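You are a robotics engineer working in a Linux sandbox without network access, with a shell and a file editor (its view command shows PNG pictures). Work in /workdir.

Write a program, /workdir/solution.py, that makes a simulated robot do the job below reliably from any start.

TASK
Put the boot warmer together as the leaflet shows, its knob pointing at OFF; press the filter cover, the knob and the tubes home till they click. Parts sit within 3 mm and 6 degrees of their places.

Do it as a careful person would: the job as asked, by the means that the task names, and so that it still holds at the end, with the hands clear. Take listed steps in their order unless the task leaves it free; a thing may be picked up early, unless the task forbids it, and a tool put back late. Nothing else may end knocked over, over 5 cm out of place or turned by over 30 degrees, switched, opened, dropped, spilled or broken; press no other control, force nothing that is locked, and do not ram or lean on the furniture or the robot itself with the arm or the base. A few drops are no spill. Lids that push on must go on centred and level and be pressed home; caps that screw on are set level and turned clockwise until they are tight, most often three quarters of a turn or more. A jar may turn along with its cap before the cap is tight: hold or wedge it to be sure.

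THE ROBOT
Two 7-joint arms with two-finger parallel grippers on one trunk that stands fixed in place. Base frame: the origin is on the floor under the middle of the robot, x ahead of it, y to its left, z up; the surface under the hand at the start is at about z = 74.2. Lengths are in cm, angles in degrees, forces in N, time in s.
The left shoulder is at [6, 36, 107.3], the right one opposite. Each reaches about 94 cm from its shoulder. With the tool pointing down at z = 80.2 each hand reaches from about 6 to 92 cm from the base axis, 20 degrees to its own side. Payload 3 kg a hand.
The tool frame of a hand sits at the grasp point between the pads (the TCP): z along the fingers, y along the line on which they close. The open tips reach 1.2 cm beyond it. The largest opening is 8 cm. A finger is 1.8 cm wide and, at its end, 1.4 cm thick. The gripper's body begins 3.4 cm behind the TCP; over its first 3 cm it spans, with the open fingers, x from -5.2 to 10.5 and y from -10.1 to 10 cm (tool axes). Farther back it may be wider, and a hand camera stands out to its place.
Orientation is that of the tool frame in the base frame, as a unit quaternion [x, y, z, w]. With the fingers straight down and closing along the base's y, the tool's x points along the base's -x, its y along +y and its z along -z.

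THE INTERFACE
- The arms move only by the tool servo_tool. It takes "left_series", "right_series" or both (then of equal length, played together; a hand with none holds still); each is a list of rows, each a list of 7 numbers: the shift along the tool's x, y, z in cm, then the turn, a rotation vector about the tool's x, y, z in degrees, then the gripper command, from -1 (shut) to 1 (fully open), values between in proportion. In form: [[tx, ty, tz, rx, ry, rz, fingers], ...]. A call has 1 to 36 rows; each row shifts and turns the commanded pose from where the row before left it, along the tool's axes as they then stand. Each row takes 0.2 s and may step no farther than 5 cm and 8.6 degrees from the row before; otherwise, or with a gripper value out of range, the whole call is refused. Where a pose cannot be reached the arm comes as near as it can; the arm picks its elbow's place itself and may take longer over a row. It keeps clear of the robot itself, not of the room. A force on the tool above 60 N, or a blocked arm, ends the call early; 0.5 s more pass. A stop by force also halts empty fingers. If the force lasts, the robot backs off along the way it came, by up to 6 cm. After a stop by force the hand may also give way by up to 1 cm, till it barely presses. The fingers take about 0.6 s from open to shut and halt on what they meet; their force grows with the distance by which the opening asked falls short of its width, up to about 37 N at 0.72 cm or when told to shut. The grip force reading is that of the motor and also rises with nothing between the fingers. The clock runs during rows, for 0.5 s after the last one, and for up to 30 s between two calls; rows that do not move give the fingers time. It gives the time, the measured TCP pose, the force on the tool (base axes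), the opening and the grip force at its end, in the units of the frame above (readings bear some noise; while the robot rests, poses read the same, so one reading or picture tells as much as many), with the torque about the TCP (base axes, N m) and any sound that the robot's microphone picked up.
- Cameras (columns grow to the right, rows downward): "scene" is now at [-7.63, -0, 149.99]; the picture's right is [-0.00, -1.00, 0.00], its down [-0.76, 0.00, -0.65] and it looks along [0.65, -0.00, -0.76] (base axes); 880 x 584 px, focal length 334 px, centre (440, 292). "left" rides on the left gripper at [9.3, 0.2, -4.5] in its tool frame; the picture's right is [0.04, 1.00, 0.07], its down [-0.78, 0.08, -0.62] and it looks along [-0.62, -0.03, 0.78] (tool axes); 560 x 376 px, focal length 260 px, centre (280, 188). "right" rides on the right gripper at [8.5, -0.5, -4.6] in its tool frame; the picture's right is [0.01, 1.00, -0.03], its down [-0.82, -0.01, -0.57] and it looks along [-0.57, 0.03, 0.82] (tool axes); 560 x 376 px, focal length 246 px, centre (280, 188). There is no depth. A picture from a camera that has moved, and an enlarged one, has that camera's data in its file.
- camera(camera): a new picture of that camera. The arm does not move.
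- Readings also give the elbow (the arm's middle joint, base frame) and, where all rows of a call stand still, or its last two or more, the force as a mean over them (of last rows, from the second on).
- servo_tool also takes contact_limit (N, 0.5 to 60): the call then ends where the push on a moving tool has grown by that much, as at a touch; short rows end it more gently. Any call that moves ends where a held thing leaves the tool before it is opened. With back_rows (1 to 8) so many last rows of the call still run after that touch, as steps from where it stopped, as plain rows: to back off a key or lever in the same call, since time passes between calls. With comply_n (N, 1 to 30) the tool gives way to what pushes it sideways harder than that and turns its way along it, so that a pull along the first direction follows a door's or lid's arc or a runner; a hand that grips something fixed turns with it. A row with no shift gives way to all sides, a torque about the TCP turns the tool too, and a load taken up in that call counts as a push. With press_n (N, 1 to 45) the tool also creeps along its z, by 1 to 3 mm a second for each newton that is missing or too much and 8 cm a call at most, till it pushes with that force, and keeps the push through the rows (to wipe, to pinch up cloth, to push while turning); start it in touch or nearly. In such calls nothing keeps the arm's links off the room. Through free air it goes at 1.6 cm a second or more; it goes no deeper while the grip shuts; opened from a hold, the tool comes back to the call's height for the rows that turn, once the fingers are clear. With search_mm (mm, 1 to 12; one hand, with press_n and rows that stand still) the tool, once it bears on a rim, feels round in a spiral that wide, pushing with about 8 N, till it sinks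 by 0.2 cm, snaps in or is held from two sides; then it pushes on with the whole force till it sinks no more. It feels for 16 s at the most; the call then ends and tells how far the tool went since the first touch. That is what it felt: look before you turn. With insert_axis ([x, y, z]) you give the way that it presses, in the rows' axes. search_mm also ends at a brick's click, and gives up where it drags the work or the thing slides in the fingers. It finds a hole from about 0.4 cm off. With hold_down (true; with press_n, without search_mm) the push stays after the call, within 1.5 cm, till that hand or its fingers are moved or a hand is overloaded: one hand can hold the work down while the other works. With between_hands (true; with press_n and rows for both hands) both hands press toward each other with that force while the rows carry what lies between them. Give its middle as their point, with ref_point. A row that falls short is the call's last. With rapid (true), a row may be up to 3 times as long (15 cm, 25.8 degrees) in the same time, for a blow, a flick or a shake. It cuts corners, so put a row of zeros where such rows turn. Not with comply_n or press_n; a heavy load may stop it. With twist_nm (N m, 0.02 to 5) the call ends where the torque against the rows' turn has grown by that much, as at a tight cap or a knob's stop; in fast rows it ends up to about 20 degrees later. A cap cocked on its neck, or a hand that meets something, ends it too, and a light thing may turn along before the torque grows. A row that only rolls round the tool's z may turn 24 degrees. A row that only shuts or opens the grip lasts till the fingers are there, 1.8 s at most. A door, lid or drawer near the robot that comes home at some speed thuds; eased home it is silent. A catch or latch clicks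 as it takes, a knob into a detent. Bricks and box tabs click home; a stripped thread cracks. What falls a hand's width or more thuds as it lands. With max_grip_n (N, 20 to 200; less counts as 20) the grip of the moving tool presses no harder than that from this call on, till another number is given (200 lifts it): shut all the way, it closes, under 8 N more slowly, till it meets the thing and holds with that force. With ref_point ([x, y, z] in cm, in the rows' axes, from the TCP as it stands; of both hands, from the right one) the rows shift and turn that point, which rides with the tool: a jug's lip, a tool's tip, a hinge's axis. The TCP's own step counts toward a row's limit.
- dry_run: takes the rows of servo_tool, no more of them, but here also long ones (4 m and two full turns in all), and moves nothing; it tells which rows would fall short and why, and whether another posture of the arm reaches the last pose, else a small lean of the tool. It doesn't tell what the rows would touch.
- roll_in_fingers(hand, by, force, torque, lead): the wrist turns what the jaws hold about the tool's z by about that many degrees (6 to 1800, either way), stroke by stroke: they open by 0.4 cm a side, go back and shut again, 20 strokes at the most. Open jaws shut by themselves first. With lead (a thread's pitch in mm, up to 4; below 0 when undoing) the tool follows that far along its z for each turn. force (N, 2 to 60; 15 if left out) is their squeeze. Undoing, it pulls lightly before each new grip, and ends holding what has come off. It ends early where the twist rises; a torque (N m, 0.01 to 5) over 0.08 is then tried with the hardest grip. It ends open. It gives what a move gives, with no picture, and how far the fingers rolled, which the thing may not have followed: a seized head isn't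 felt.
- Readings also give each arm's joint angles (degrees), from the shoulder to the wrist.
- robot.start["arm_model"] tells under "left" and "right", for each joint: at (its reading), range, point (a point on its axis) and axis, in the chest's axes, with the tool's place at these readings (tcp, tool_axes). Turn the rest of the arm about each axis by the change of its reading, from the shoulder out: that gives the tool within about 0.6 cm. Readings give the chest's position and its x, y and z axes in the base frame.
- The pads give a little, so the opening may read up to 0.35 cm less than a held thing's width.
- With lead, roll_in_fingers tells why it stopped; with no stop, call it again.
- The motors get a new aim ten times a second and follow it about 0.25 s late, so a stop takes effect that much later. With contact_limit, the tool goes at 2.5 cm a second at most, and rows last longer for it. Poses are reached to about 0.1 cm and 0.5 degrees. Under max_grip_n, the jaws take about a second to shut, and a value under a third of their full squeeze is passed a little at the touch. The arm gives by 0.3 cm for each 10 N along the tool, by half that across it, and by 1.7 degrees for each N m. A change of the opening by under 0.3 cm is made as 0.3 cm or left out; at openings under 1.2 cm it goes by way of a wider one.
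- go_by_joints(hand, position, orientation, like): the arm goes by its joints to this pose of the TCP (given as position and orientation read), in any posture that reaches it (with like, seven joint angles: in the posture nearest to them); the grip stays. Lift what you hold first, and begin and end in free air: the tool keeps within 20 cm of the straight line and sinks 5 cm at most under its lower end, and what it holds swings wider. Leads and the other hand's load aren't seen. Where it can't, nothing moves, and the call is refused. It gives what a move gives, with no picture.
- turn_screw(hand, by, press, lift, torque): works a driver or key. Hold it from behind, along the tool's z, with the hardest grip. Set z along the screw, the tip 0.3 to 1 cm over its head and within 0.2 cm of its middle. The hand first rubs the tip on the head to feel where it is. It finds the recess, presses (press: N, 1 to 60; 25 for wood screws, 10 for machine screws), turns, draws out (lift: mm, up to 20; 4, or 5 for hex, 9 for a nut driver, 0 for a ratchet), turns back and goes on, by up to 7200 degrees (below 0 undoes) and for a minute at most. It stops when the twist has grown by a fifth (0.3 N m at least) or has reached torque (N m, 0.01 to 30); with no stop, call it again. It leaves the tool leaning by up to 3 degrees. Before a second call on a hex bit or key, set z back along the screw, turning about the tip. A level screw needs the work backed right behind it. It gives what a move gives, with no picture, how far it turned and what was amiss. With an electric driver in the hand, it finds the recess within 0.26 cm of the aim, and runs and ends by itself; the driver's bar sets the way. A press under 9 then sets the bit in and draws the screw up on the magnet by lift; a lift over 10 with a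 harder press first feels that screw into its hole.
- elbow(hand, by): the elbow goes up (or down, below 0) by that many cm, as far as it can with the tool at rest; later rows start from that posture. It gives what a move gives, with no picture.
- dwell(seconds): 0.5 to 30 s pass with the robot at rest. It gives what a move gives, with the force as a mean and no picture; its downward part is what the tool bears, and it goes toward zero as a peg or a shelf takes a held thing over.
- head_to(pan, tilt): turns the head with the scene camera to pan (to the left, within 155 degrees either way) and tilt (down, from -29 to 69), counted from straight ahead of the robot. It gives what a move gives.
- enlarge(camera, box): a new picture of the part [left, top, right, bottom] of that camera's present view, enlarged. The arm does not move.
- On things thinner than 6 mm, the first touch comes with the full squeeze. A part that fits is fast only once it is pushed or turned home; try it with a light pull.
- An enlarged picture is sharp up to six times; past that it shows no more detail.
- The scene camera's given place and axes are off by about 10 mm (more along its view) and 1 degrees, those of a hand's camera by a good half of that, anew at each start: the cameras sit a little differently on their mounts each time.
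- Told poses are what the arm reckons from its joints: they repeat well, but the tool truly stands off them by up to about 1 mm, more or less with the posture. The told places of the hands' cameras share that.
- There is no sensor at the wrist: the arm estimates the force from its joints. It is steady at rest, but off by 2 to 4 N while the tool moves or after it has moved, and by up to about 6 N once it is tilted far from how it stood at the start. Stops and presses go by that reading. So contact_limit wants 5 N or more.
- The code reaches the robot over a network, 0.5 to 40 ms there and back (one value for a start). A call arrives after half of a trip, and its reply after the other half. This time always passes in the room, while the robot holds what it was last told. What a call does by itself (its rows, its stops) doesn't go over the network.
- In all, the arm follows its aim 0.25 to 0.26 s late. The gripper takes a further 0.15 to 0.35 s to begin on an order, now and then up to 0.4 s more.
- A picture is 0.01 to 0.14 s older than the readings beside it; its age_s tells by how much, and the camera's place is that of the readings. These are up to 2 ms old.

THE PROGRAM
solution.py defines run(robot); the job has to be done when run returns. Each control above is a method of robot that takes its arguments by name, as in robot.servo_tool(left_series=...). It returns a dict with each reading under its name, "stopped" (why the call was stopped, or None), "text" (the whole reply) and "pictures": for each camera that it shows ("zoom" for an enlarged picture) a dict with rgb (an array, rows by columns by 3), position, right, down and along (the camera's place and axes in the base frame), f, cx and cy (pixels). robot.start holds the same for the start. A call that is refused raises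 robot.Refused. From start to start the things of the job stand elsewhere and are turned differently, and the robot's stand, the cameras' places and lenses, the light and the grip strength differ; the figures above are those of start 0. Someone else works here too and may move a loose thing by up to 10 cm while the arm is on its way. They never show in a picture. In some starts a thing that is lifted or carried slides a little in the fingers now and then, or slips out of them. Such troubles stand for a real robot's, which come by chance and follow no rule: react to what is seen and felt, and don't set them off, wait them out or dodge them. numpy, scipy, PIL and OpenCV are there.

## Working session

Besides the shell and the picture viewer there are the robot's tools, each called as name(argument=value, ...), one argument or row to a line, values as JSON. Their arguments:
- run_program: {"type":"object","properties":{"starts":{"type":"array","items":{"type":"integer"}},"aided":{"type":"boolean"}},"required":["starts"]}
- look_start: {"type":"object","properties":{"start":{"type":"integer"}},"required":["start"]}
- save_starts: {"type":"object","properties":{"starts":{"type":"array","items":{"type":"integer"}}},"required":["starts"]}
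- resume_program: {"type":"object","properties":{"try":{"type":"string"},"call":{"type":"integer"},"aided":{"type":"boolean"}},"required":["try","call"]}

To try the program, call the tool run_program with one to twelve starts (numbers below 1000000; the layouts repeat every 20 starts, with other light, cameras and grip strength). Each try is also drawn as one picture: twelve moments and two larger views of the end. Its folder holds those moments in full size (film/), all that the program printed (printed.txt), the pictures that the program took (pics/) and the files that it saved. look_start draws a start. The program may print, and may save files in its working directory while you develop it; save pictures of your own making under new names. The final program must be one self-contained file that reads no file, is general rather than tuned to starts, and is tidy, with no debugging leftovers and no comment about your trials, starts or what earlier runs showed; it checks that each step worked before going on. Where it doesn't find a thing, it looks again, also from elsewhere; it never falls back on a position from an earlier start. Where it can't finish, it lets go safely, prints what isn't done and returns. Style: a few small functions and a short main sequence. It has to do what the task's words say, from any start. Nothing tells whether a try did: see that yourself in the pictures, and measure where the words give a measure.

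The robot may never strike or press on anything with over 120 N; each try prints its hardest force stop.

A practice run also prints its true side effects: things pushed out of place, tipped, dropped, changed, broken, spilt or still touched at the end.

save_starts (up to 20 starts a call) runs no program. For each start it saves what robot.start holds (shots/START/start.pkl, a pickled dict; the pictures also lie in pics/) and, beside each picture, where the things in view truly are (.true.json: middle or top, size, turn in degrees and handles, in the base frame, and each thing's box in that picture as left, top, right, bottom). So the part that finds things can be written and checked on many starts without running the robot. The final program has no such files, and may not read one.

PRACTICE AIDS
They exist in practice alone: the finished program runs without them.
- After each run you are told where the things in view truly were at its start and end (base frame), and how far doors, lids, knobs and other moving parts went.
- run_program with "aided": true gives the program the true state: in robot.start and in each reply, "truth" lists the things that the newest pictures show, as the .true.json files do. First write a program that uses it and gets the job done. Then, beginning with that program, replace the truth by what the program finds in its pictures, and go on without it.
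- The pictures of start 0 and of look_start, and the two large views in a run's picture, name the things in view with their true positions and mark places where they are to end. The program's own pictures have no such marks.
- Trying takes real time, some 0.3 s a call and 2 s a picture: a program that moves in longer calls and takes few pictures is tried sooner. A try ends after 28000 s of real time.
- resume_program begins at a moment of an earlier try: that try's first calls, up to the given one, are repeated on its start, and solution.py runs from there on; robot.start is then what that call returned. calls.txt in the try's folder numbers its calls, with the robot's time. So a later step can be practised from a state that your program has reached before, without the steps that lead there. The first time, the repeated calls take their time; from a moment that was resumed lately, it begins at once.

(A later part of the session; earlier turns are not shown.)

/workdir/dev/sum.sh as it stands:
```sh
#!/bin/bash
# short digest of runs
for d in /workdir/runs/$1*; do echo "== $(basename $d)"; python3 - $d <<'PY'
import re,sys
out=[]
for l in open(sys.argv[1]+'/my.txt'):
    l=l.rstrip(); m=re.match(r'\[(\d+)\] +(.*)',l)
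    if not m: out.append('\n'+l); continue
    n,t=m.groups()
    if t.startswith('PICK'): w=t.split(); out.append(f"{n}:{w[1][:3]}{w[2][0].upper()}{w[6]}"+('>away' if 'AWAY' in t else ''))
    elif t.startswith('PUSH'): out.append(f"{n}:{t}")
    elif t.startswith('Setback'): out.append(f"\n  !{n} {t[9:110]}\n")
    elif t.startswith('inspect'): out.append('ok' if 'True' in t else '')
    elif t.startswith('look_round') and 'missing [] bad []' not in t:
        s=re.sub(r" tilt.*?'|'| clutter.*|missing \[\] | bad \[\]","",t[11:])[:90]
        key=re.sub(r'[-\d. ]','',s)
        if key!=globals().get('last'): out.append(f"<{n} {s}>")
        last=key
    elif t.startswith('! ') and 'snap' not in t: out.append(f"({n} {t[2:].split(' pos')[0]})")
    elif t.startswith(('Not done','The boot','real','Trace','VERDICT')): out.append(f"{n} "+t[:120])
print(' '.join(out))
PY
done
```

```bash
cd /workdir && ls runs | tail -12 && dev/sum.sh 026 2>&1 | head -120
```

```text
025_start48
025_start50
025_start51
025_start55
026_start42
026_start43
026_start46
026_start48
026_start52
026_start54
026_start57
026_start58
== 026_start42
(21 go_by_joints l {}  []) (36 go_by_joints r {}  []) 46:felR0 ok 66:covR0 ok 92:knoR0 ok 112:cupR0>away 127:tubR30 ok 149:tubL15 
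  !152 the tube lies otherwise than it was seen.
 <155 bad [tube err [-0.17 -3.2   0.07]]> 155:tubR15 
  !159 the tube lies otherwise than it was seen.
 163:tubR30 (167 go_by_joints r {}  [])  189:cupR0 ok 207:cupR0 ok 224:nozR0 ok 242:nozR0 ok 259 Not done: the tube clicked, but does not look as if it sat right. 259 VERDICT [] clicks 4 259 real 509 s, cpu 90
== 026_start43
(21 go_by_joints l {}  []) (37 go_by_joints r {}  []) 46:felL15 ok 67:covR0 ok 93:knoR0 (104 servo_tool r {'press_n': 10, 'search_mm': 4} ht hand): it sank and bears again, or is held from two sides []) ok 119:cupR0>away 134:nozR0>away 147:tubR45 ok 177:tubL15 
  !180 the tube lies otherwise than it was seen.
 <183 bad [tube err [-1.57  1.12 -0.02]]> 183:tubL15 
  !187 the tube lies otherwise than it was seen.
 190:tubL15 
  !200 the base is not where it was seen.
 208:tubR15  232:cupR0 ok 249:cupR0 (261 servo_tool r {}  ['heard: thud'])  
  !264 the base is not where it was seen.
 <267 missing [cup]> 
  !283 no cup is to be seen.
 
  !304 no cup is to be seen.
 
  !321 no cup is to be seen.
 
  !339 no cup is to be seen.
 
  !356 no cup is to be seen.
 
  !374 no cup is to be seen.
 
  !392 no cup is to be seen.
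 
  !411 no cup is to be seen.
 
  !429 no cup is to be seen.
 
  !447 no cup is to be seen.
 
  !464 no cup is to be seen.
 466 Not done: the tube clicked, but does not look as if it sat right; a cup is not fitted; a nozzle is not fitted; a nozzle  466 VERDICT ['nozzle 30.43 0', 'nozzle 36.04 0'] clicks 4 466 real 925 s, cpu 158
== 026_start46
(19 go_by_joints l {}  []) (34 go_by_joints r {}  []) 43:felR0 ok 63:covR0 ok 83:knoR30 (96 servo_tool r {'press_n': 10, 'search_mm': 4} ht hand): it sank and bears again, or is held from two sides []) ok 105:tubR20>away 120:tubR45 ok 142:tubR31 ok 165:cupR0 ok 181:cupL15 ok 199:nozR0 ok 216:nozR0 ok 232 The boot warmer is put together. 232 VERDICT [] clicks 4 232 real 575 s, cpu 111
== 026_start48
(22 go_by_joints l {}  []) (36 go_by_joints r {}  []) 46:felL0 ok 66:covL0 ok 86:knoR0 (98 servo_tool r {'press_n': 10, 'search_mm': 4} ht hand): it sank and bears again, or is held from two sides []) ok 115:PUSH tube [-3.  -0.1  0. ] <124 bad [tube err [2.34 0.02 0.02]]> 124:PUSH tube [-3.    0.05  0.  ] 
  !128 the tube lies otherwise than it was seen.
 131:PUSH tube [ 0.13 -4.5  -0.  ] <140 missing [tube]> 143:tubR40>away 159:tubR45 ok 188:tubL15 ok 207:cupL0 ok 227:cupL15 ok 247:nozL0 ok 264:nozR0 ok 284 The boot warmer is put together. 284 VERDICT [] clicks 4 284 real 694 s, cpu 165
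== 026_start52
(21 go_by_joints l {}  []) (35 go_by_joints r {}  []) 45:nozL0>away 58:felL0 ok 78:covR15 ok 106:knoL0 (118 servo_tool l {'press_n': 10, 'search_mm': 4} ft hand): it sank and bears again, or is held from two sides []) ok (126 go_by_joints l {}  []) 127:tubR47 ok 155:tubL33 ok 185:cupL0 (199 servo_tool l {'press_n': 10, 'search_mm': 4} ft hand): it sank and bears again, or is held from two sides []) ok 206:cupR0 ok <223 bad [cup err [0.28 0.07 0.02]]> 223:nozL0 ok <240 bad [cup err [0.28 0.07 0.02], nozzle err [ 0.26 -0.11  0.07]]> 240:nozL0 ok <256 bad [cup err [0.28 0.07 0.02], nozzle err [ 0.26 -0.11  0.07], nozzle err [ 0.28 -0.03  0.> 256 The boot warmer is put together. 256 VERDICT [] clicks 4 256 real 554 s, cpu 96
== 026_start54
(36 go_by_joints r {}  []) 47:felL0 ok 67:covR0 ok 88:knoL15 (99 servo_tool l {'press_n': 10, 'search_mm': 4} ft hand): it sank and bears again, or is held from two sides []) ok 115:PUSH tube [-2.98  0.33 -0.  ] 125:tubR0>away (137 servo_tool r {}  ['heard: thud, thud, thud']) <139 missing [tube]> 162:tubR45 ok <189 bad [tube err [ 10.82  -7.59 -10.78]]> 189:nozR0>away 
  !204 no way was found to take the tube.
 
  !210 no way was found to take the tube.
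 
  !217 no way was found to take the tube.
 
  !224 no way was found to take the tube.
 
  !231 no way was found to take the tube.
 
  !256 no way was found to take the tube.
 
  !263 no way was found to take the tube.
 
  !270 no way was found to take the tube.
 
  !292 no way was found to take the tube.
 
  !298 no way was found to take the tube.
 
  !304 no way was found to take the tube.
 307 Not done: a tube is not fitted; a cup is not fitted; a cup is not fitted; a nozzle is not fitted; a nozzle is not fitted 307 VERDICT ['tube 12.37 0', 'cup 30.36 0', 'cup 27.72 0', 'nozzle 26.05 0', 'nozzle 27.10 0'] clicks 3 307 real 898 s, cpu 291
== 026_start57
(21 go_by_joints l {}  []) (37 go_by_joints r {}  []) <47 bad [tube err [0.91 0.07 0.03]]> 48:felL15 
  !60 the felt does not sit well in the fingers.
 63:felL7 ok <85 bad [tube err [0.91 0.07 0.03], felt err [ 0.39  0.09 -0.34]]> 85:covR0 (96 servo_tool r {'press_n': 10, 'search_mm': 4} ht hand): it sank and bears again, or is held from two sides []) ok <113 bad [tube err [0.91 0.07 0.03]]> 113:knoR38 (126 servo_tool r {'press_n': 10, 'search_mm': 4} ht hand): it sank and bears again, or is held from two sides []) ok 142:PUSH tube [ 0.35 -6.99 -0.  ] 149:tubR45>away 165:tubL0 
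  !167 the tube lies otherwise than it was seen.
 169:tubL0 ok 195:tubL15 ok 225:cupR0 ok 243:cupR0 ok 260:nozL0 ok 278:nozR0  
  !293 the base is not where it was seen.
 <296 missing [nozzle]> 
  !311 no nozzle is to be seen.
 
  !328 no nozzle is to be seen.
 
  !345 no nozzle is to be seen.
 
  !362 no nozzle is to be seen.
 
  !380 no nozzle is to be seen.
 
  !398 no nozzle is to be seen.
 
  !415 no nozzle is to be seen.
 
  !432 no nozzle is to be seen.
 
  !449 no nozzle is to be seen.
 
  !466 no nozzle is to be seen.
 
  !483 no nozzle is to be seen.
 485 Not done: a nozzle is not fitted. 485 VERDICT [] clicks 4 485 real 1027 s, cpu 221
== 026_start58
(21 go_by_joints l {}  []) (35 go_by_joints r {}  []) 44:nozR0>away 58:felR0 ok 77:nozL0>away 91:covL15 ok 109:knoL0 (121 servo_tool l {'press_n': 10, 'search_mm': 4} ft hand): it sank and bears again, or is held from two sides []) ok 136:tubR45 ok 168:tubR45 ok 198:cupR0 ok 216:cupR0 (227 servo_tool r {}  ['heard: thud']) ok 233:nozR0 ok 251:nozR0 ok 268 The boot warmer is put together. 268 VERDICT [] clicks 4 268 real 581 s, cpu 92
```

```bash
cd /workdir && wc -l src/*.py && cat src/k_act.py src/l_way.py src/m_main.py
```

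```text
   92 src/a_geom.py
   96 src/b_shapes.py
   93 src/c_kit.py
  160 src/d_view.py
  202 src/e_find.py
   92 src/f_kin.py
  142 src/g_robot.py
  156 src/h_bench.py
  181 src/i_plan.py
  188 src/j_survey.py
  268 src/k_act.py
  116 src/l_way.py
   53 src/m_main.py
 1839 total
# ---------------------------------------------------------------- handling parts

SLID, SWUNG, ARCHED = (0.2, 0.2, 0.1, 0.1, 0.2, 0.2), (0.5, 0.2, 0.5, 0.5, 3, 0.5), (0.03, 0.15, 0.5, 5, 0.5, 2)
IN_PLACE = (0.5, 0.5, 0.03, 0.1, 0.1, 2)


def look_closely(bench, arm, part):
    """Measure the part from right above it, and tell the shift from where it was thought to be."""
    kind, before = part.kind, part.pose
    view = bench.unhidden(kind.clearest(arm.camera.look(part.body.grown(2.5).corners)), before, part)
    spot = np.r_[place_of(before)[:2], part.corners[:, 2].min()]
    spread = ON_TABLE if bench.is_on_table(part) else ADRIFT
    others = likeliest(kind, guesses(kind, RESTS[kind.name] + ODD_RESTS[kind.name], view, spot, 4), 4)
    found = [settled(kind, pose, view, spread) for pose in [before] + others]
    score, pose = best_of((score - 0.1 * (abs(tilt_of(pose) - tilt_of(before)) > 45), pose) for score, pose in found)
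    score, pose = found[0] if found[0][0] > score - 0.03 else (score, nearest_alike(kind, pose, before))
    if score < LIKELY:
        bench.parts.remove(part)
        bench.refuted.append(part)
        raise Trouble(f"the {kind.name} is not where it was seen")
    part.pose = pose
    if distance(before, pose) > 1 or norm(turn_between(before, pose)) > 10:
        raise Trouble(f"the {kind.name} lies otherwise than it was seen")
    return pose @ inverse(before)


def squared(kind, hold):
    """The hold once the shutting fingers have centred the part and squared it to their pads."""
    across = hold[1, :3]
    face = unit(across * [1, 1, 0]) if kind.round and abs(across[2]) < 0.7 else across.round()
    return shift(y=-hold[1, 3]) @ hold @ turn(*np.degrees(np.cross(face, across)))


def clasp(arm, part, width):
    arm.grip(0, max_grip_n=200 if part.kind.name in CLICKING else 20)
    if abs(arm.width - width) > 0.8:
        raise Trouble(f"the fingers missed the {part.kind.name}")
    arm.load, arm.hold = part, squared(part.kind, inverse(arm.pose) @ part.pose)


def pinch(arm, felt, width):
    """Lift the felt a little in a pinch so light that it only arches, and see that it hangs level."""
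    start = arm.pose
    arm.grip(width + 0.2, max_grip_n=200)
    arm.grip(width - 0.125)
    arm.load, arm.hold = felt, squared(felt.kind, inverse(start) @ raised(felt.pose, 0.4))
    arm.follow([raised(start, 1)], step=0.4)
    try:
        measure_hold(arm, arm.camera.look(felt.body.grown(2).corners))
    except Trouble:
        arm.follow([start], step=0.4)
        raise


def pick(bench, plan):
    arm, part = plan.pick.arm, plan.part
    go_to(bench, plan.pick, HOVER, opening=plan.width + SLACK)
    tool = look_closely(bench, arm, part) @ plan.pick.tool
    try:
        arm.move(raised(tool, HOVER - 1))
        if arm.feel(tool, step=0.5, force=8) and not arm.is_at(tool, 0.3):
            raise Trouble(f"the hand met something over the {part.kind.name}")
        (pinch if part.buckles else clasp)(arm, part, plan.width)
        bench.parts.remove(part)
    except Trouble:
        arm.load = None
        arm.grip(max(plan.width + SLACK, arm.width + RELEASE))
        raise
    finally:
        arm.move(raised(tool, HOVER))


def firm_hold(kind, hold, view):
    """How a part sits in the shut fingers, in which it may have slid or swung: the support and the hold."""
    slips = [shift(x, 0, z) for x in (-0.8, 0, 0.8) for z in (-0.6, 0, 0.8)]
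    slips += [turn(y=angle) for angle in (-20, -10, 10, 20)]
    kept = refined(kind, hold, view, SLID)
    others = [refined(kind, slip @ hold, view, SWUNG) for slip in slips]
    return best_of([(edge_support(kind, kept, view), kept)]
                   + [(edge_support(kind, other, view) - 0.04 - 0.02 * distance(other, hold), other) for other in others])


def light_hold(felt, hold, view):
    """The same for the pinched felt, by its flat end. How far it has ridden up is left out, unless that is too far."""
    end, up = felt.end(hold[0, 0]), hold[:3, 2] * -np.sign(hold[2, 2])
    others = [refined(end, shift(*rise * up) @ hold, view, ARCHED, (0.4, 0.3, 0.2, 0.1))
              for rise in np.arange(-1.6, 1.7, 0.4)]
    score, seen = best_of((edge_support(end, other, view) - 0.05 * distance(other, shift(*up / 2) @ hold), other)
                          for other in others)
    rise = (place_of(seen) - place_of(hold)) @ up
    level = -0.6 < rise < 1.2 and norm(turn_between(hold, seen)) < 8
    return score * level, shift(*-rise * up) @ seen


def measure_hold(arm, view):
    measure = light_hold if arm.load.buckles else firm_hold
    score, hold = measure(arm.load.kind, arm.hold, view.at(inverse(arm.pose) @ view.pose))
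    if score < LIKELY:
        raise Trouble(f"the {arm.load.kind.name} does not sit well in the fingers")
    arm.hold = hold


def seat_in_view(bench, arm, seat, view, hiding):
    """The seat's pose as the hand's view shows it past these bodies, or else as the scene camera does."""
    carrier = bench.carrier(seat)
    if share_shown(carrier.kind, carrier.pose, view) < 0.3:
        (middles,), radii = arm_spheres(arm.kinematics, arm.joints[None], hand_spheres(arm.width))
        view = bench.scene.look(carrier.body.grown(2).corners).past(map(ball, middles, radii))
    view, found = view.past(hiding), []
    if share_shown(carrier.kind, carrier.pose, view) < 0.2:
        return bench.seat_pose(seat)
    for rough in (np.eye(4), followed([carrier], view, 1.5)):
        if carrier is bench.base:
            found.append(bench.base_motion(view, rough, IN_PLACE))
        else:
            score, pose = settled(carrier.kind, rough @ carrier.pose, view, IN_PLACE)
            found.append((score, pose @ inverse(carrier.pose)))
    score, motion = best_of(found)
    if score < 0.45:
        raise Trouble("the base is not where it was seen")
    return motion @ bench.seat_pose(seat)


def nearest_alike(kind, goal, pose):
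    """Of the poses in which the part sits as in the goal, the one that is turned least from this pose."""
    return min(goal @ kind.symmetries(), key=lambda alike: norm(turn_between(pose, alike)))


def aim(bench, arm, seat, target):
    """From over the seat, measure the part and the seat in one picture. The tool's pose for letting go."""
    kind = arm.load.kind
    for _ in range(3):
        held = Thing(kind, arm.pose @ arm.hold)
        view = arm.camera.look(np.vstack([held.body.grown(1).corners, ball(place_of(bench.on_base(seat.spot, seat.rim)), 4)]))
        measure_hold(arm, view)
        held.pose = arm.pose @ arm.hold
        goal = raised(seat_in_view(bench, arm, seat, view, [held.corners]), bench.slide(seat))
        tool = nearest_alike(kind, goal, held.pose) @ inverse(arm.hold)
        if arm.is_at(raised(tool, target.hover), 0.7):
            break
        arm.move(raised(tool, target.hover))
    return tool


def lower_into(bench, arm, seat, tool):
    """Feel the part down into its seat, searching round if it comes to stand on the rim."""
    depth = bench.depth(seat)
    arm.move(raised(tool, depth + 1.3))
    touched = arm.feel(raised(tool, -0.1), step=0.25)
    if touched and arm.pose[2, 3] - tool[2, 3] > depth - 0.35 and seat.name != "felt":
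        arm.press(10, search_mm=4)
        if arm.pose[2, 3] - tool[2, 3] > depth - 0.2:
            raise Trouble(f"the {seat.name} does not go in")
    if seat.name in CLICKING:
        arm.press(20, comply_n=7)


def press_home(bench, arm, seat):
    """Press on the part's top with the fingertips, harder and harder, till it clicks. Tell which arm did."""
    clicks, opening = bench.link.clicks, CLICKING[seat.name]
    top = raised(bench.seat_pose(seat), bench.kinds[seat.name].middle[2] + FINGERTIPS)
    tools = [top @ pointing_down(yaw, pitch) for yaw in range(0, 360, 15) for pitch in (-20, 0, 20)]
    station = cheapest(option._replace(cost=option.cost + (other is not arm)) for other in bench.arms
                       for option in stations(other, bench.obstacles(), tools, opening))
    if not station:
        return arm
    arm, standing = station.arm, Thing(bench.kinds[seat.name], raised(bench.seat_pose(seat), 0.5))
    go_to(bench, station, 3.5, opening, bench.obstacles() + [standing.body])
    if arm.feel(raised(station.tool, -0.5)):
        for force in (30, 45):
            if bench.link.clicks == clicks:
                arm.press(force, comply_n=7)
        if bench.link.clicks == clicks:
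            arm.move(raised(station.tool, 1.5))
            arm.feel(raised(station.tool, -2.5), step=0.12, force=50)
    arm.move(raised(station.tool, HOVER))
    return arm


def good_view(bench, arm, thing):
    """The thing as the arm's camera sees it, from another station if too little of it shows from this one."""
    arm.grip(OPEN)
    view, obstacles = arm.camera.look(thing.body.grown(3).corners), bench.obstacles() + [thing.body]
    if share_shown(thing.kind, thing.pose, view) > 0.6:
        return view
    for station in viewpoints(arm, obstacles, place_of(thing.pose), (24, 30))[:1]:
        go_to(bench, station, obstacles=obstacles)
    return arm.camera.look(thing.body.grown(3).corners)


def sits(bench, arm, part, seat, proud=0.4):
    """Look where the part lies that has been let go: whether it is in its seat, at most so far proud of it."""
    kind, placed = part.kind, Thing(part.kind, bench.seat_pose(seat))
    view = good_view(bench, arm, placed)
    goal = seat_in_view(bench, arm, seat, view, [placed.corners] * (seat.name != "cup"))
    view = view.past([bench.carrier(seat).corners] * (seat.name == "cup"))
    score, pose = best_of(settled(kind, raised(goal, height), view, ADRIFT) for height in (0, 0.7))
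    part.pose = pose if score > LIKELY else None
    miss = place_of(pose) - place_of(goal)
    skew = norm(turn_between(goal, pose)[:3 if len(kind.symmetries()) < 5 else 2])
    return score > LIKELY and norm(miss[:2]) < 0.45 and -0.5 < miss[2] < proud and skew < 5


def finish(bench, arm, part, seat, clicks):
    """Press the part home if it has not clicked since this count, and note it as fitted or as loose."""
    if seat.name in CLICKING and bench.link.clicks == clicks and sits(bench, arm, part, seat, proud=0.9):
        arm = press_home(bench, arm, seat)
    clicked, seated = seat.name in CLICKING and bench.link.clicks > clicks, sits(bench, arm, part, seat)
    if seated or clicked:
        part.seat, part.pose = seat, bench.seat_pose(seat)
    if part.pose is not None:
        bench.parts.append(part)
    if not part.seat:
        raise Trouble(f"the {seat.name} does not sit right")
    if not seated:
        bench.doubts.append(f"the {seat.name} clicked, but does not look as if it sat right")
    if seat.name in CLICKING and not clicked:
        bench.doubts.append(f"the {seat.name} sits in its place, but was not heard to click")


def carry(bench, arm, target):
    """Bring the held part over the target."""
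    station = placings(arm, [arm.hold], arm.width, target)[0]
    if not station:
        raise Trouble(f"the {arm.load.kind.name} cannot be brought to its place as it is held")
    go_to(bench, station, target.hover)
    return station


def fit(bench, arm, seat):
    """Put the held part into this seat."""
    part, target, clicks = arm.load, seat_target(bench, seat), bench.link.clicks
    carry(bench, arm, target)
    tool = aim(bench, arm, seat, target)
    try:
        lower_into(bench, arm, seat, tool)
    except Trouble:
        if arm.load:
            arm.move(raised(tool, target.hover))
            raise
    if arm.load:
        arm.let_go()
    arm.move(raised(arm.pose, target.hover))
    finish(bench, arm, part, seat, clicks)


def set_down(bench, arm, target):
    part, tool = arm.load, carry(bench, arm, target).tool
    underside = apply(tool @ arm.hold, part.kind.corners)[:, 2].min()
    arm.feel(raised(tool, bench.centre[2] - underside - 0.3), step=0.4)
    part.pose = arm.pose @ arm.hold
    part.pose = part.kind.resting(part.pose, np.r_[place_of(part.pose)[:2], bench.centre[2]])
    arm.let_go()
    bench.parts.append(part)
    arm.move(raised(tool, target.hover))


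def push(bench, plan):
    arm = plan.start.arm
    go_to(bench, plan.start, HOVER, plan.opening)
    start = look_closely(bench, arm, plan.part) @ plan.start.tool
    blocked = arm.feel(start, step=0.5, force=8) or arm.feel(shift(*plan.way) @ start, force=10)
    arm.move(raised(arm.pose, HOVER))
    bench.parts.remove(plan.part)
    if blocked:
        raise Trouble(f"the hand met something as it pushed the {plan.part.kind.name}")


# ---------------------------------------------------------------- making way

NEAR = 25
Push = namedtuple("Push", "cost part opening start way")


def fitting(bench, parts, seats):
    """The best transfer of one of these parts to one of these seats, or None."""
    targets = [seat_target(bench, seat) for seat in seats]
    return cheapest(plan for part in parts if (plan := transfer(bench, part, targets)))


def fits_in_its_turn(bench, part):
    """Whether the part can be brought to its seat with room to spare, once the parts before it are fitted."""
    seats = [seat for seat in bench.open_seats() if seat.name == part.kind.name]
    for seat in seats:
        later = bench.supposing(filled=set(SEATS[:SEATS.index(seats[-1]) + 1]) - {seat})
        wary = later.supposing()
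        wary.clutter = bench.clutter + [body.grown(1.2) for body in bench.leaflets + [t.body for t in later.fitted]]
        if not any(picks(wary, part)) or not (part.kind.name == "nozzle" or fitting(later, [part], [seat])):
            return False
    return True


def free_spots(bench, part, count=8):
    """The most open places of the table."""
    spots = np.array([spot for spot in square(bench.centre, WORK_RADIUS, 2) if bench.has_footing(spot)])
    room = least_gaps(bench.clutter + bench.bodies(part), spots + UP) - 0.05 * norm(spots - bench.centre)
    for _ in range(count):
        if room.max() > 2:
            yield spots[room.argmax()]
            room[norm(spots - spots[room.argmax()]) < 8] = 0


def resting_places(bench, part):
    """The part as it could be set down elsewhere."""
    kind = part.kind
    for spot, (rest, period) in itertools.product(free_spots(bench, part), RESTS[kind.name]):
        for yaw in range(0, 360 if kind.name == "knob" else max(period, 1), 45):
            moved = Thing(kind, kind.resting(turn(z=yaw) @ rest, spot))
            if least_gaps(bench.clutter + bench.bodies(part), moved.corners).min() > 1.5:
                yield moved


def removal(bench, part, wanted):
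    """A transfer of the part to a spot from which it can be fitted, out of the wanted part's way, or None."""
    for moved in resting_places(bench, part) if any(picks(bench, part)) else []:
        out_of_the_way = part is wanted or distance(moved.pose, wanted.pose) > NEAR
        plan = out_of_the_way and transfer(bench, part, [table_target(bench.supposing(part), moved)])
        if plan and fits_in_its_turn(bench.supposing(part, moved), moved):
            return plan
    return None


def pushes(bench, part):
    """The ways to push a part along or across its length with the fingertips."""
    heading, others = heading_of(part), bench.clutter + bench.bodies(part)
    along, across, _ = axes = turn(z=heading)[:3, :3].T
    half_length, half_width, half_height = (part.kind.half_extent(axis @ part.pose[:3, :3]) for axis in axes)
    opening = float(np.clip(half_length - 1.5, 1.3, OPEN))
    reaches = (along, half_length + opening / 2 + 2.8, [0]), (across, half_width + 1.4, [-opening / 2, 0, opening / 2])
    for sign, (axis, reach, offsets) in itertools.product((1, -1), reaches):
        tools = [shift(*place_of(part.pose) - sign * axis * reach + offset * along + level * UP) @ pointing_down(heading + yaw, pitch)
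                 for offset in offsets for level in (0.8, half_height + 0.2) for yaw in (90, 270) for pitch in range(-24, 25, 6)]
        starts = [workable(stations(arm, bench.obstacles(), tools, opening)) for arm in bench.arms]
        for way in sign * axis * np.array([[3], [4.5], [7], [11], [16], [21]]):
            swept = part.corners[::5] + subdivided([0 * way, way], step=2)[1:, None]
            if least_gaps(others, swept).min() < 0.3 or not bench.has_footing(place_of(part.pose) + way):
                break
            starts = [workable(stations(found[0].arm, bench.obstacles(part), [start.tool for start in found], opening,
                                        (way, way + HOVER * UP))) for found in starts if found]
            if start := cheapest(itertools.chain(*starts)):
                yield Push(start.cost + norm(way) / 3, part, opening, start, way)


def after_push(bench, plan):
    """The bench and the part as they would be after this push."""
    moved = Thing(plan.part.kind, shift(*plan.way - 0.6 * unit(plan.way)) @ plan.part.pose)
    return bench.supposing(plan.part, moved), moved


def freeing_push(bench, part):
    """The first of one or two pushes after which the part can be taken, or None."""
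    firsts = workable(pushes(bench, part)) if np.ptp(part.corners[:, 2]) < 5 else []
    singles = ((plan, after_push(bench, plan)) for plan in firsts)
    pairs = ((plan, after_push(state[0], then)) for plan in firsts for state in [after_push(bench, plan)]
             for then in pushes(*state) if abs(unit(then.way) @ unit(plan.way)) < 0.5)
    if any(picks(bench, part)):
        return next((plan for plan, state in singles if fits_in_its_turn(*state)), None)
    return next((plan for plan, state in itertools.chain(singles, pairs) if any(picks(*state))), None)


def remedies(bench, wanted):
    """Plans, or None for each that cannot be made, that bring this part nearer to being taken: the best first."""
    near = sorted((part for part in bench.loose() if 0 < distance(part.pose, wanted.pose) < NEAR),
                  key=lambda part: distance(part.pose, wanted.pose))
    yield removal(bench, wanted, wanted)
    yield from (removal(bench, part, wanted) for part in near if any(picks(bench.supposing(part), wanted)))
    yield freeing_push(bench, wanted)
    yield from (removal(bench, part, wanted) for part in near)


def make_way(bench, parts):
    """Move one thing so that one of these parts can be brought to its seat, or else have another look at them."""
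    plan = next((plan for part in parts for plan in remedies(bench, part) if plan), None)
    if isinstance(plan, Push):
        push(bench, plan)
    elif plan:
        pick(bench, plan)
        set_down(bench, plan.pick.arm, plan.target)
    else:
        bench.parts = [part for part in bench.parts if part not in parts]
        look_from_above(bench, *{part.kind.name for part in parts})
        raise Trouble(f"no way was found to take the {parts[0].kind.name}")


# ---------------------------------------------------------------- the job

ATTEMPTS = 12


def next_move(bench, foresee):
    """Fit the next part of the leaflet, or do one thing that this needs first."""
    name = bench.open_seats()[0].name
    seats = [seat for seat in bench.open_seats() if seat.name == name]
    look_from_above(bench, *bench.kinds)
    if not bench.loose(name):
        raise Trouble(f"no {name} is to be seen")
    if foresee and name == "tube" and len(seats) == 2:
        if shut_in := [part for part in bench.loose() if not fits_in_its_turn(bench, part)]:
            return make_way(bench, shut_in)
    plan = fitting(bench, bench.loose(name), seats)
    if not plan:
        return make_way(bench, bench.loose(name))
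    pick(bench, plan)
    return fit(bench, plan.pick.arm, plan.target.seat)


def empty_hands(bench):
    """Set down whatever a hand still holds: where it lay, or else on a free spot of the table."""
    for arm in bench.arms:
        if part := arm.load:
            places = [part] * bench.is_on_table(part) + list(resting_places(bench, part))
            targets = (table_target(bench, place, height) for height in (0, 1, 3) for place in places)
            if target := next((target for target in targets if placings(arm, [arm.hold], arm.width, target)[0]), None):
                set_down(bench, arm, target)


def fit_next(bench):
    """Tell whether one more part could be fitted."""
    fitted = len(bench.fitted)
    for round_ in range(ATTEMPTS):
        attempt(next_move, bench, round_ < ATTEMPTS - 4)
        attempt(empty_hands, bench)
        attempt(look_round, bench)
        if len(bench.fitted) > fitted:
            return True
    return False


def run(robot):
    bench = Bench(robot)
    if not any(attempt(get_bearings, bench) for _ in range(3)):
        print("Not done: the base could not be located, so nothing was fitted.")
        return
    while bench.open_seats() and fit_next(bench):
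        pass
    faults = bench.doubts + [f"a {seat.name} is not fitted" for seat in bench.open_seats()]
    print(f"Not done: {'; '.join(faults)}." if faults else "The boot warmer is put together.")
```

```bash
cd /workdir && cat src/a_geom.py src/b_shapes.py src/c_kit.py src/d_view.py
```

```text
"""Assemble the boot warmer: felt, cover, knob (at OFF), tubes, drip cups, nozzles.

Things are found by matching the edges and colours of simple shape models to the pictures. The
cameras are calibrated on the base, moves are checked against a model of the arms and of what stands
on the table, and every part is measured in the hand before it goes in and in its seat afterwards.
Lengths are in cm, angles in degrees, poses are 4 x 4 matrices in the robot's base frame.
"""
import copy
import itertools
import re
from collections import namedtuple

import cv2
import numpy as np
from scipy.spatial.transform import Rotation

HANDS = ("left", "right")
UP = np.array([0.0, 0.0, 1.0])


# ---------------------------------------------------------------- poses

def shift(x=0.0, y=0.0, z=0.0):
    pose = np.eye(4)
    pose[:3, 3] = x, y, z
    return pose


def turn(x=0.0, y=0.0, z=0.0):
    """The turn by this rotation vector."""
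    pose = np.eye(4)
    pose[:3, :3] = cv2.Rodrigues(np.radians([x, y, z]))[0]
    return pose


def inverse(pose):
    return np.linalg.inv(pose)


def apply(pose, points):
    return np.asarray(points) @ pose[:3, :3].T + pose[:3, 3]


def place_of(pose):
    return pose[:3, 3]


def yaw_of(pose):
    return np.degrees(np.arctan2(pose[1, 0], pose[0, 0]))


def tilt_of(pose):
    return np.degrees(np.arccos(np.clip(pose[2, 2], -1, 1)))


def turn_between(a, b):
    """The rotation vector, in a's axes, that takes a to b."""
    return Rotation.from_matrix(a[:3, :3].T @ b[:3, :3]).as_rotvec(degrees=True)


def norm(vectors):
    return np.linalg.norm(vectors, axis=-1)


def unit(vectors):
    return vectors / np.maximum(norm(vectors), 1e-9)[..., None]


def distance(a, b):
    return norm(place_of(a) - place_of(b))


def wrap(angle, period=360):
    return (angle + period / 2) % period - period / 2


def raised(pose, height):
    return shift(z=height) @ pose


def pointing_down(yaw, pitch=0):
    """An attitude of the tool. At yaw 0 its camera is on the robot's side; a pitch above 0 lifts the camera."""
    return turn(z=yaw) @ turn(y=180 + pitch)


def nudged(pose, change):
    """The pose shifted by change[:3] and turned about its own origin by change[3:6], in base axes."""
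    moved = turn(*change[3:6]) @ pose
    moved[:3, 3] = place_of(pose) + change[:3]
    return moved


# ---------------------------------------------------------------- shapes

def subdivided(points, scale=1.0, step=0.5):
    """The polyline with extra points, so that no piece is longer than step."""
    points = np.array(points, float)
    pieces = [np.linspace(a, b, int(norm((b - a) * scale) / step) + 1, endpoint=False)
              for a, b in zip(points, points[1:])]
    return np.vstack(pieces + [points[-1]])


class Solid:
    """A profile of (offset, height) points swept round an axis, or round a rectangle of half sizes `half`."""

    CELL = 0.025

    def __init__(self, profile, half=(0, 0), at=(0, 0)):
        self.profile, self.half, self.at = np.array(profile, float), np.array(half, float), np.array(at, float)
        cells = self.cells(self.profile[:, 0], self.profile[:, 1])
        section = np.zeros(cells.max(axis=0)[::-1] + 3, np.uint8)
        self.section = cv2.erode(cv2.fillPoly(section, [cells], 1), np.ones((5, 5))) > 0

    def cells(self, offset, height):
        return np.stack([(offset + self.half.min()) / self.CELL, height / self.CELL + 2], -1).astype(np.int32)

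    def contains(self, points):
        x, y = np.abs(points[..., 0] - self.at[0]), np.abs(points[..., 1] - self.at[1])
        offset = np.maximum(x - self.half[0], y - self.half[1]) if self.half.any() else np.hypot(x, y)
        cells = np.clip(self.cells(offset, points[..., 2]), 0, np.array(self.section.shape[::-1]) - 1)
        return self.section[cells[..., 1], cells[..., 0]]

    def edges(self):
        """For each edge of the mesh: its middle, its run and the normals of the faces beside it."""
        if self.half.any():
            corners = [(1, -1), (1, 1), (-1, 1), (-1, -1), (1, -1)]
            ring = subdivided(corners, self.half, 0.35)[:-1]
        else:
            angles = np.radians(np.arange(0, 360, 7.5))
            ring = np.c_[np.cos(angles), np.sin(angles)]
        profile = subdivided(self.profile)
        flat = self.at + ring[:, None] * (self.half + profile[:, :1])
        here = np.dstack([flat, np.broadcast_to(profile[:, 1], flat.shape[:2])])
        beside = np.roll(here, -1, axis=0)
        normals = unit(np.cross(beside[:, 1:] - here[:, :-1], here[:, 1:] - beside[:, :-1]))
        level = [(here + beside)[:, 1:-1] / 2, (beside - here)[:, 1:-1], normals[:, :-1], normals[:, 1:]]
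        rising = [(here[:, 1:] + here[:, :-1]) / 2, np.diff(here, axis=1), normals, np.roll(normals, 1, axis=0)]
        return np.concatenate([np.stack(group, 2).reshape(-1, 4, 3) for group in (level, rising)])


def block(half, height):
    return Solid([(-min(half), 0), (0, 0), (0, height), (-min(half), height)], half)


def stripe(half, at, height):
    return Solid([(0, height - 0.01), (0, height), (-min(half), height)], half, at)


class Shape:
    """A thing made of solids. Its origin is its middle, and `scale` turns the solids' lengths into cm."""

    def __init__(self, solids, scale):
        self.bodies = [solid for solid in solids if solid.section.any()]
        self.round = not solids[0].half.any()
        edges = np.concatenate([solid.edges() for solid in solids])
        self.size = np.ptp(edges[:, 0], axis=0) * scale
        self.scale, self.middle = scale, UP * self.size / 2
        edges[:, :2] *= scale
        edges[:, 0] -= self.middle
        bend = np.sum(edges[:, 2] * edges[:, 3], axis=1)
        real = (bend < 0.9999) & (norm(edges[:, 1]) > 0.02)
        self.edges, self.sharp = edges[real], bend[real] < 0.75
        cloud = np.random.default_rng(0).uniform(-0.5, 0.5, (1000, 3)) * self.size
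        self.inner_points = cloud[self.contains(cloud)][:40]
        self.corners = self.edges[:, 0]

    def contains(self, points):
        return np.any([solid.contains((points + self.middle) / self.scale) for solid in self.bodies], axis=0)

    def end(self, side):
        """The shape with only the edges of its last quarter along x, on this side."""
        end, keep = copy.copy(self), self.edges[:, 0, 0] * np.sign(side) > self.size[0] / 4
        end.edges, end.sharp = self.edges[keep], self.sharp[keep]
        return end

    def hides(self, points, eye, depth):
        """Which points have the shape between them and the eye, within `depth` of them."""
        steps = np.geomspace(0.6, depth, 36) - 0.5
        return self.contains(points[:, None] + unit(eye - points)[:, None] * steps[:, None]).any(axis=1)

    def outline(self, eye):
        """Middles and runs of the creases and silhouette edges that show from the eye."""
        front = np.einsum("nkd,nd->nk", self.edges[:, 2:], eye - self.edges[:, 0]) > 0
        edges = self.edges[np.where(self.sharp, front.any(axis=1), front[:, 0] != front[:, 1])]
        edges = edges[~self.hides(edges[:, 0], eye, norm(self.size))]
        return edges[:, 0], edges[:, 1]


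# ---------------------------------------------------------------- the kit

DECK, FRAME_TOP, SOCKET_TOP, TUBE_LENGTH = 4.5, 5.17, 6.4, 13.0
FRAME, SPINDLE, SOCKETS = (-3.92, -3.29), (4.33, -3.44), [(-5.375, 3.135), (5.375, 3.135)]
USUAL_SCALE, ROUGH_TABLE_HEIGHT = 1.15, 74.2


def arc(centre, radii, start, stop, points=5):
    angles = np.radians(np.linspace(start, stop, points))
    return list(np.add(centre, np.c_[np.cos(angles), np.sin(angles)] * radii))


def rings(*corners):
    """A closed profile through these corners."""
    start = np.mean([corners[0], corners[-1]], axis=0)
    return [start, *corners, start]


SOLIDS = {
    "base": [
        Solid([(-6.5, 0), *arc((-0.78, 0.8), 0.78, -90, 0), *arc((-0.74, DECK - 0.74), 0.74, 0, 90), (-6.5, DECK)],
              half=(9.5, 6.5)),
        *[Solid(rings((2.08, DECK), (2.08, 6.32), (2, SOCKET_TOP), (1.72, SOCKET_TOP), (1.58, 6.26), (1.58, DECK)),
                at=socket) for socket in SOCKETS],
        Solid(rings((0, DECK), (0, FRAME_TOP), (-0.21, FRAME_TOP), (-0.21, DECK)), half=(2.66, 1.87), at=FRAME),
        *[stripe((0.155, 1.25), np.add(FRAME, (0.482 * k, 0)), DECK + 0.02) for k in range(-4, 5)],
        Solid([(0.25, DECK), (0.25, 5.3), (0, 5.37)], at=SPINDLE)],
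    "felt": [block((2.35, 1.57), 1.55)],
    "cover": [Solid([(-2.245, 1.63), (-0.31, 1.63), (-0.31, 0), (0, 0), (0, 1.96), (-2.245, 1.96)], half=(3.03, 2.245)),
              *[stripe((0.168, 1.31), (0.69 * k, 0), 1.97) for k in range(-3, 4)]],
    "knob": [Solid([(0, 0), (1.26, 0), (1.26, 1.3), (1.13, 1.5), (0, 1.5)]), stripe((0.565, 0.14), (-0.565, 0), 1.53)],
    "tube": [Solid(rings((1.558, 0), (1.558, TUBE_LENGTH), (1.3, TUBE_LENGTH), (1.3, 0)))],
    "cup": [Solid(rings((2.51, 0), (2.51, 1.46), (2.27, 1.46), (2.27, 0.47), (1.61, 0.47), (1.61, 0)))],
    "nozzle": [Solid([(0, 0), (1.08, 0), (1.21, 0.12), (1.22, 1.3), (1.89, 1.3), (1.89, 4.25), (1.64, 5.33),
                      (1.0, 6.08), (0, 6.3)])],
}

# Ranges of lightness and of warmth (red over blue), as logarithms of their ratio to the table's.
COLOURS = {
    "base": ((-1.5, -0.1), (-0.9, -0.2)), "felt": ((-0.45, 1.0), (-0.12, 0.15)), "cover": ((-1.3, 0.5), (0.4, 3.0)),
    "knob": ((-0.45, 1.0), (-0.15, 0.2)), "tube": ((-0.7, 0.6), (-0.3, 0.07)), "cup": ((-1.3, 0.5), (0.4, 3.0)),
    "nozzle": ((-2.2, -0.4), (-0.25, 0.1)),
}

# How a part usually rests, and how else it may: its turn, and the yaw after which it looks the same.
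RESTS = {"base": [(turn(), 360)], "felt": [(turn(), 180)], "cover": [(turn(), 180)], "knob": [(turn(), 0)],
         "tube": [(turn(x=90), 180), (turn(), 0)], "cup": [(turn(), 0)], "nozzle": [(turn(), 0)]}
ODD_RESTS = {"felt": [(turn(x=90), 180), (turn(y=90), 180)],
             "cover": [(turn(x=90), 360), (turn(y=90), 360), (turn(x=180), 180)],
             "knob": [(turn(x=90), 360), (turn(x=180), 0)], "tube": [],
             "cup": [(turn(x=90), 360), (turn(x=180), 0)], "nozzle": [(turn(x=90), 360)]}

# The leaflet's steps. `spot` and `floor` tell where on the base the part's underside ends up,
# `rim` is the height at which it meets the seat's edge if it comes down off centre.
Seat = namedtuple("Seat", "name spot floor rim")
TUBE_TOP = DECK + TUBE_LENGTH
SEATS = [Seat("felt", FRAME, DECK, FRAME_TOP), Seat("cover", FRAME, DECK, FRAME_TOP), Seat("knob", SPINDLE, DECK, 5.36),
         *[Seat("tube", socket, DECK, SOCKET_TOP) for socket in SOCKETS],
         *[Seat("cup", socket, SOCKET_TOP, TUBE_TOP) for socket in SOCKETS],
         *[Seat("nozzle", socket, TUBE_TOP - 1.3, TUBE_TOP) for socket in SOCKETS]]
# The parts that click home, each with the opening at which the fingertips bear on its top.
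CLICKING = {"cover": 2.4, "knob": 1.3, "tube": 2.0}


class Kind(Shape):
    """One sort of part of the kit."""

    def __init__(self, name, scale):
        super().__init__(SOLIDS[name], scale)
        self.name = name

    def half_extent(self, direction):
        """How far the part reaches from its middle in this direction of its own axes."""
        x, y, z = np.abs(direction) * self.size / 2
        return (np.hypot(x, y) if self.round else x + y) + z

    def clearest(self, view):
        """The view in which the part stands out best from the table."""
        return view.vivid() if self.name == "tube" else view

    def resting(self, attitude, spot):
        """The pose in which the part, turned like this, rests on this point of the table."""
        pose = attitude.copy()
        pose[:3, 3] = spot + UP * self.half_extent(attitude[2, :3])
        return pose

    def symmetries(self):
        """The turns after which the part fits its seat just as well."""
        step = {"felt": 180, "cover": 180, "knob": 360}.get(self.name, 15)
        flips = (0, 180) if self.name in ("felt", "tube") else (0,)
        return np.array([turn(z=yaw) @ turn(x=flip) for yaw in range(0, 360, step) for flip in flips])


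# ---------------------------------------------------------------- pictures

def camera_pose(picture):
    pose = shift(*picture["position"])
    pose[:3, :3] = Rotation.from_matrix(np.c_[picture["right"], picture["down"], picture["along"]]).as_matrix()
    return pose


def blurred(layer, width):
    return cv2.GaussianBlur(layer, (0, 0), width)


def edge_energy(tones):
    """Per pixel: the squared gradient as a vector of doubled angle, and its length."""
    dx, dy = (cv2.Sobel(tones, -1, *order, scale=1 / 8) for order in ((1, 0), (0, 1)))
    return np.dstack([(dx * dx - dy * dy).sum(axis=2), (2 * dx * dy).sum(axis=2), (dx * dx + dy * dy).sum(axis=2)])


def crisp_edges(rgb):
    """The layer of edge normals as doubled angles: of length 1 on a sharp edge, 0 on soft shadows and plain faces."""
    fine, coarse = (edge_energy(blurred(np.log(rgb + np.float32(40)), width)) for width in (1, 3))
    excess = np.maximum(np.sqrt(fine[..., 2:]) - np.sqrt(coarse[..., 2:]), 0) ** 2
    return unit(fine[..., :2]) * excess / (excess + 0.015 ** 2)


def doubled(normals):
    x, y = normals[..., 0], normals[..., 1]
    return np.stack([x * x - y * y, 2 * x * y], -1)


class View:
    """A picture with its camera, whose told pose is put right by `correction`."""

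    def __init__(self, picture, correction=np.eye(4), table_tone=0):
        self.pose = camera_pose(picture) @ correction
        self.focal = picture["f"]
        self.centre = np.array([picture["cx"], picture["cy"]]) - 0.5
        self.size = np.array(picture["rgb"].shape[1::-1])
        self.colours = blurred(picture["rgb"].astype(np.float32), 0.9) + 15
        self.tones = np.log(self.colours) - np.float32(table_tone)
        self.lightness, self.warmth = self.tones.mean(axis=2), self.tones[..., 0] - self.tones[..., 2]
        self.crisp = crisp_edges(picture["rgb"])
        self.open = np.pad(np.ones(self.size[::-1] - 6, np.float32), 3)

    def at(self, pose):
        view = copy.copy(self)
        view.pose = pose
        return view

    def vivid(self):
        """The view with its hues much stronger: a grey tube differs from the table in little else."""
        view = copy.copy(self)
        boost = blurred(self.warmth, 0.7).clip(-0.4, 0.4)[..., None] * np.float32([4, 0, -4])
        view.tones, view.colours = self.tones + boost, self.colours * np.exp(boost)
        view.crisp = crisp_edges(view.colours)
        return view

    def depth(self, points):
        return np.maximum((points - place_of(self.pose)) @ self.pose[:3, 2], 0.1)

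    def project(self, points):
        across = (points - place_of(self.pose)) @ self.pose[:3, :2]
        return self.centre + self.focal * across / self.depth(points)[..., None]

    def shows(self, points):
        return self.sample(self.project(points), self.open) > 0.5

    def sample(self, pixels, layer):
        if not pixels.size:
            return np.zeros(pixels.shape[:-1] + layer.shape[2:])
        grid = pixels.reshape(len(pixels), -1, 2).astype(np.float32)
        values = cv2.remap(layer, grid, None, cv2.INTER_LINEAR, borderMode=cv2.BORDER_REPLICATE)
        return values.reshape(pixels.shape[:-1] + layer.shape[2:])

    def tone_at(self, points):
        """The usual logarithmic colour at those of these points that show."""
        return np.median(self.sample(self.project(points[self.shows(points)]), np.log(self.colours)), axis=0)

    def past(self, bodies):
        """The view without what these convex bodies, each given by its corners, cover."""
        view = copy.copy(self)
        view.open = self.open.copy()
        for corners in bodies:
            if self.depth(corners).max() > 1:
                hull = cv2.convexHull(np.clip(self.project(corners), -3e4, 3e4).astype(np.int32))
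                cv2.polylines(cv2.fillConvexPoly(view.open, hull, 0), [hull], True, 0, 5)
        return view

    def coloured(self, lightness, warmth):
        """The layer that is 1 where lightness and warmth lie in these ranges."""
        return (cv2.inRange(self.lightness, *lightness) & cv2.inRange(self.warmth, *warmth) > 0).astype(np.float32)

    def grain(self, blur):
        """A layer like that of the crisp edges, but smeared out by so many pixels."""
        energy = blurred(edge_energy(blurred(self.tones, blur / 2)), blur) * blur ** 2
        return energy[..., :2] * self.open[..., None] / (energy[..., 2:] + 0.05 ** 2)


def sized(pose, scale):
    return pose @ np.diag([scale, scale, scale, 1.0])


def visible_edges(shape, pose, view):
    """The shape's edge points that the view shows, with their normals and lengths in the picture."""
    points, runs = shape.outline(apply(inverse(pose), place_of(view.pose)))
    along = view.project(apply(pose, points + runs / 2)) - view.project(apply(pose, points - runs / 2))
    keep = view.shows(apply(pose, points))
    return points[keep], unit(along[keep, ::-1] * [1, -1]), norm(along[keep])


def match_edges(shape, pose, view, reach):
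    """Pair the shape's edge points with the picture's edges within `reach` cm of them."""
    points, normals, lengths = visible_edges(shape, pose, view)
    if not len(points):
        return points, normals, normals, lengths
    pixels = view.project(apply(pose, points))
    per_cm = view.focal / view.depth(apply(pose, points))
    steps = np.linspace(-1, 1, 25)
    spans = np.maximum(reach * per_cm, 2.5)[:, None] * normals
    sideways = normals[:, ::-1] * [1, -1] * np.clip(lengths / 3, 1, 3)[:, None]
    grid = (pixels[:, None, None] + steps[:, None, None] * spans[:, None, None]
            + np.array([[-1], [0], [1]]) * sideways[:, None, None])
    gap = (normals * np.maximum(norm(spans) / 12, 1)[:, None])[:, None, None]
    outer, inner = (view.sample(grid + way, view.colours).mean(axis=2) for way in (gap, -gap))
    rise, contrast = norm(outer - inner), norm(np.log(outer / inner))[:, 1:-1]
    before, middle, after = rise[:, :-2], rise[:, 1:-1], rise[:, 2:]
    merit = ((middle >= before) & (middle > after)) * contrast / (contrast + 0.15) * np.exp(-1.5 * steps[1:-1] ** 2)
    best = np.arange(len(points)), merit.argmax(axis=1)
    vertex = (before - after)[best] / np.minimum(2 * (before + after - 2 * middle)[best], -1e-6)
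    found = pixels + (steps[1:-1][best[1]] + np.clip(vertex, -1, 1) / 12)[:, None] * spans
    trust = (merit[best] > 0) * np.clip((contrast[best] - 0.02) / 0.1, 0, 1) * lengths / per_cm
    return points, found, normals / per_cm[:, None], trust


def improved(x, model, matches, spread, tolerance):
    """The model's parameters after one robust step toward these matches."""
    def misses(x):
        return np.concatenate([np.sum((view.project(apply(pose, points)) - found) * normals, axis=1)
                               for (_, pose, view), (points, found, normals, _) in zip(model(x), matches)])

    free = np.flatnonzero(spread)
    changes, trust, miss = np.diag(spread)[free], np.concatenate([match[3] for match in matches]), misses(x)
    slopes = np.stack([(misses(x + 1e-3 * change) - miss) / 1e-3 for change in changes], 1)
    step = np.zeros(len(free))
    for _ in range(5):
        weights = trust / (tolerance ** 2 + (miss + slopes @ step) ** 2)
        step = -np.linalg.solve(slopes.T * weights @ slopes + np.eye(len(free)),
                                slopes.T @ (weights * miss) + x[free] / np.take(spread, free))
    return x + step @ changes


def fit_edges(model, spread, reaches):
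    """The parameters, expected within `spread` of zero, for which the (shape, pose, view) triples
    that model(parameters) lists lie best on the pictures' edges."""
    x = np.zeros(len(spread))
    for reach in reaches:
        x = improved(x, model, [match_edges(*triple, reach) for triple in model(x)], spread, 0.3 * reach)
    return x
```

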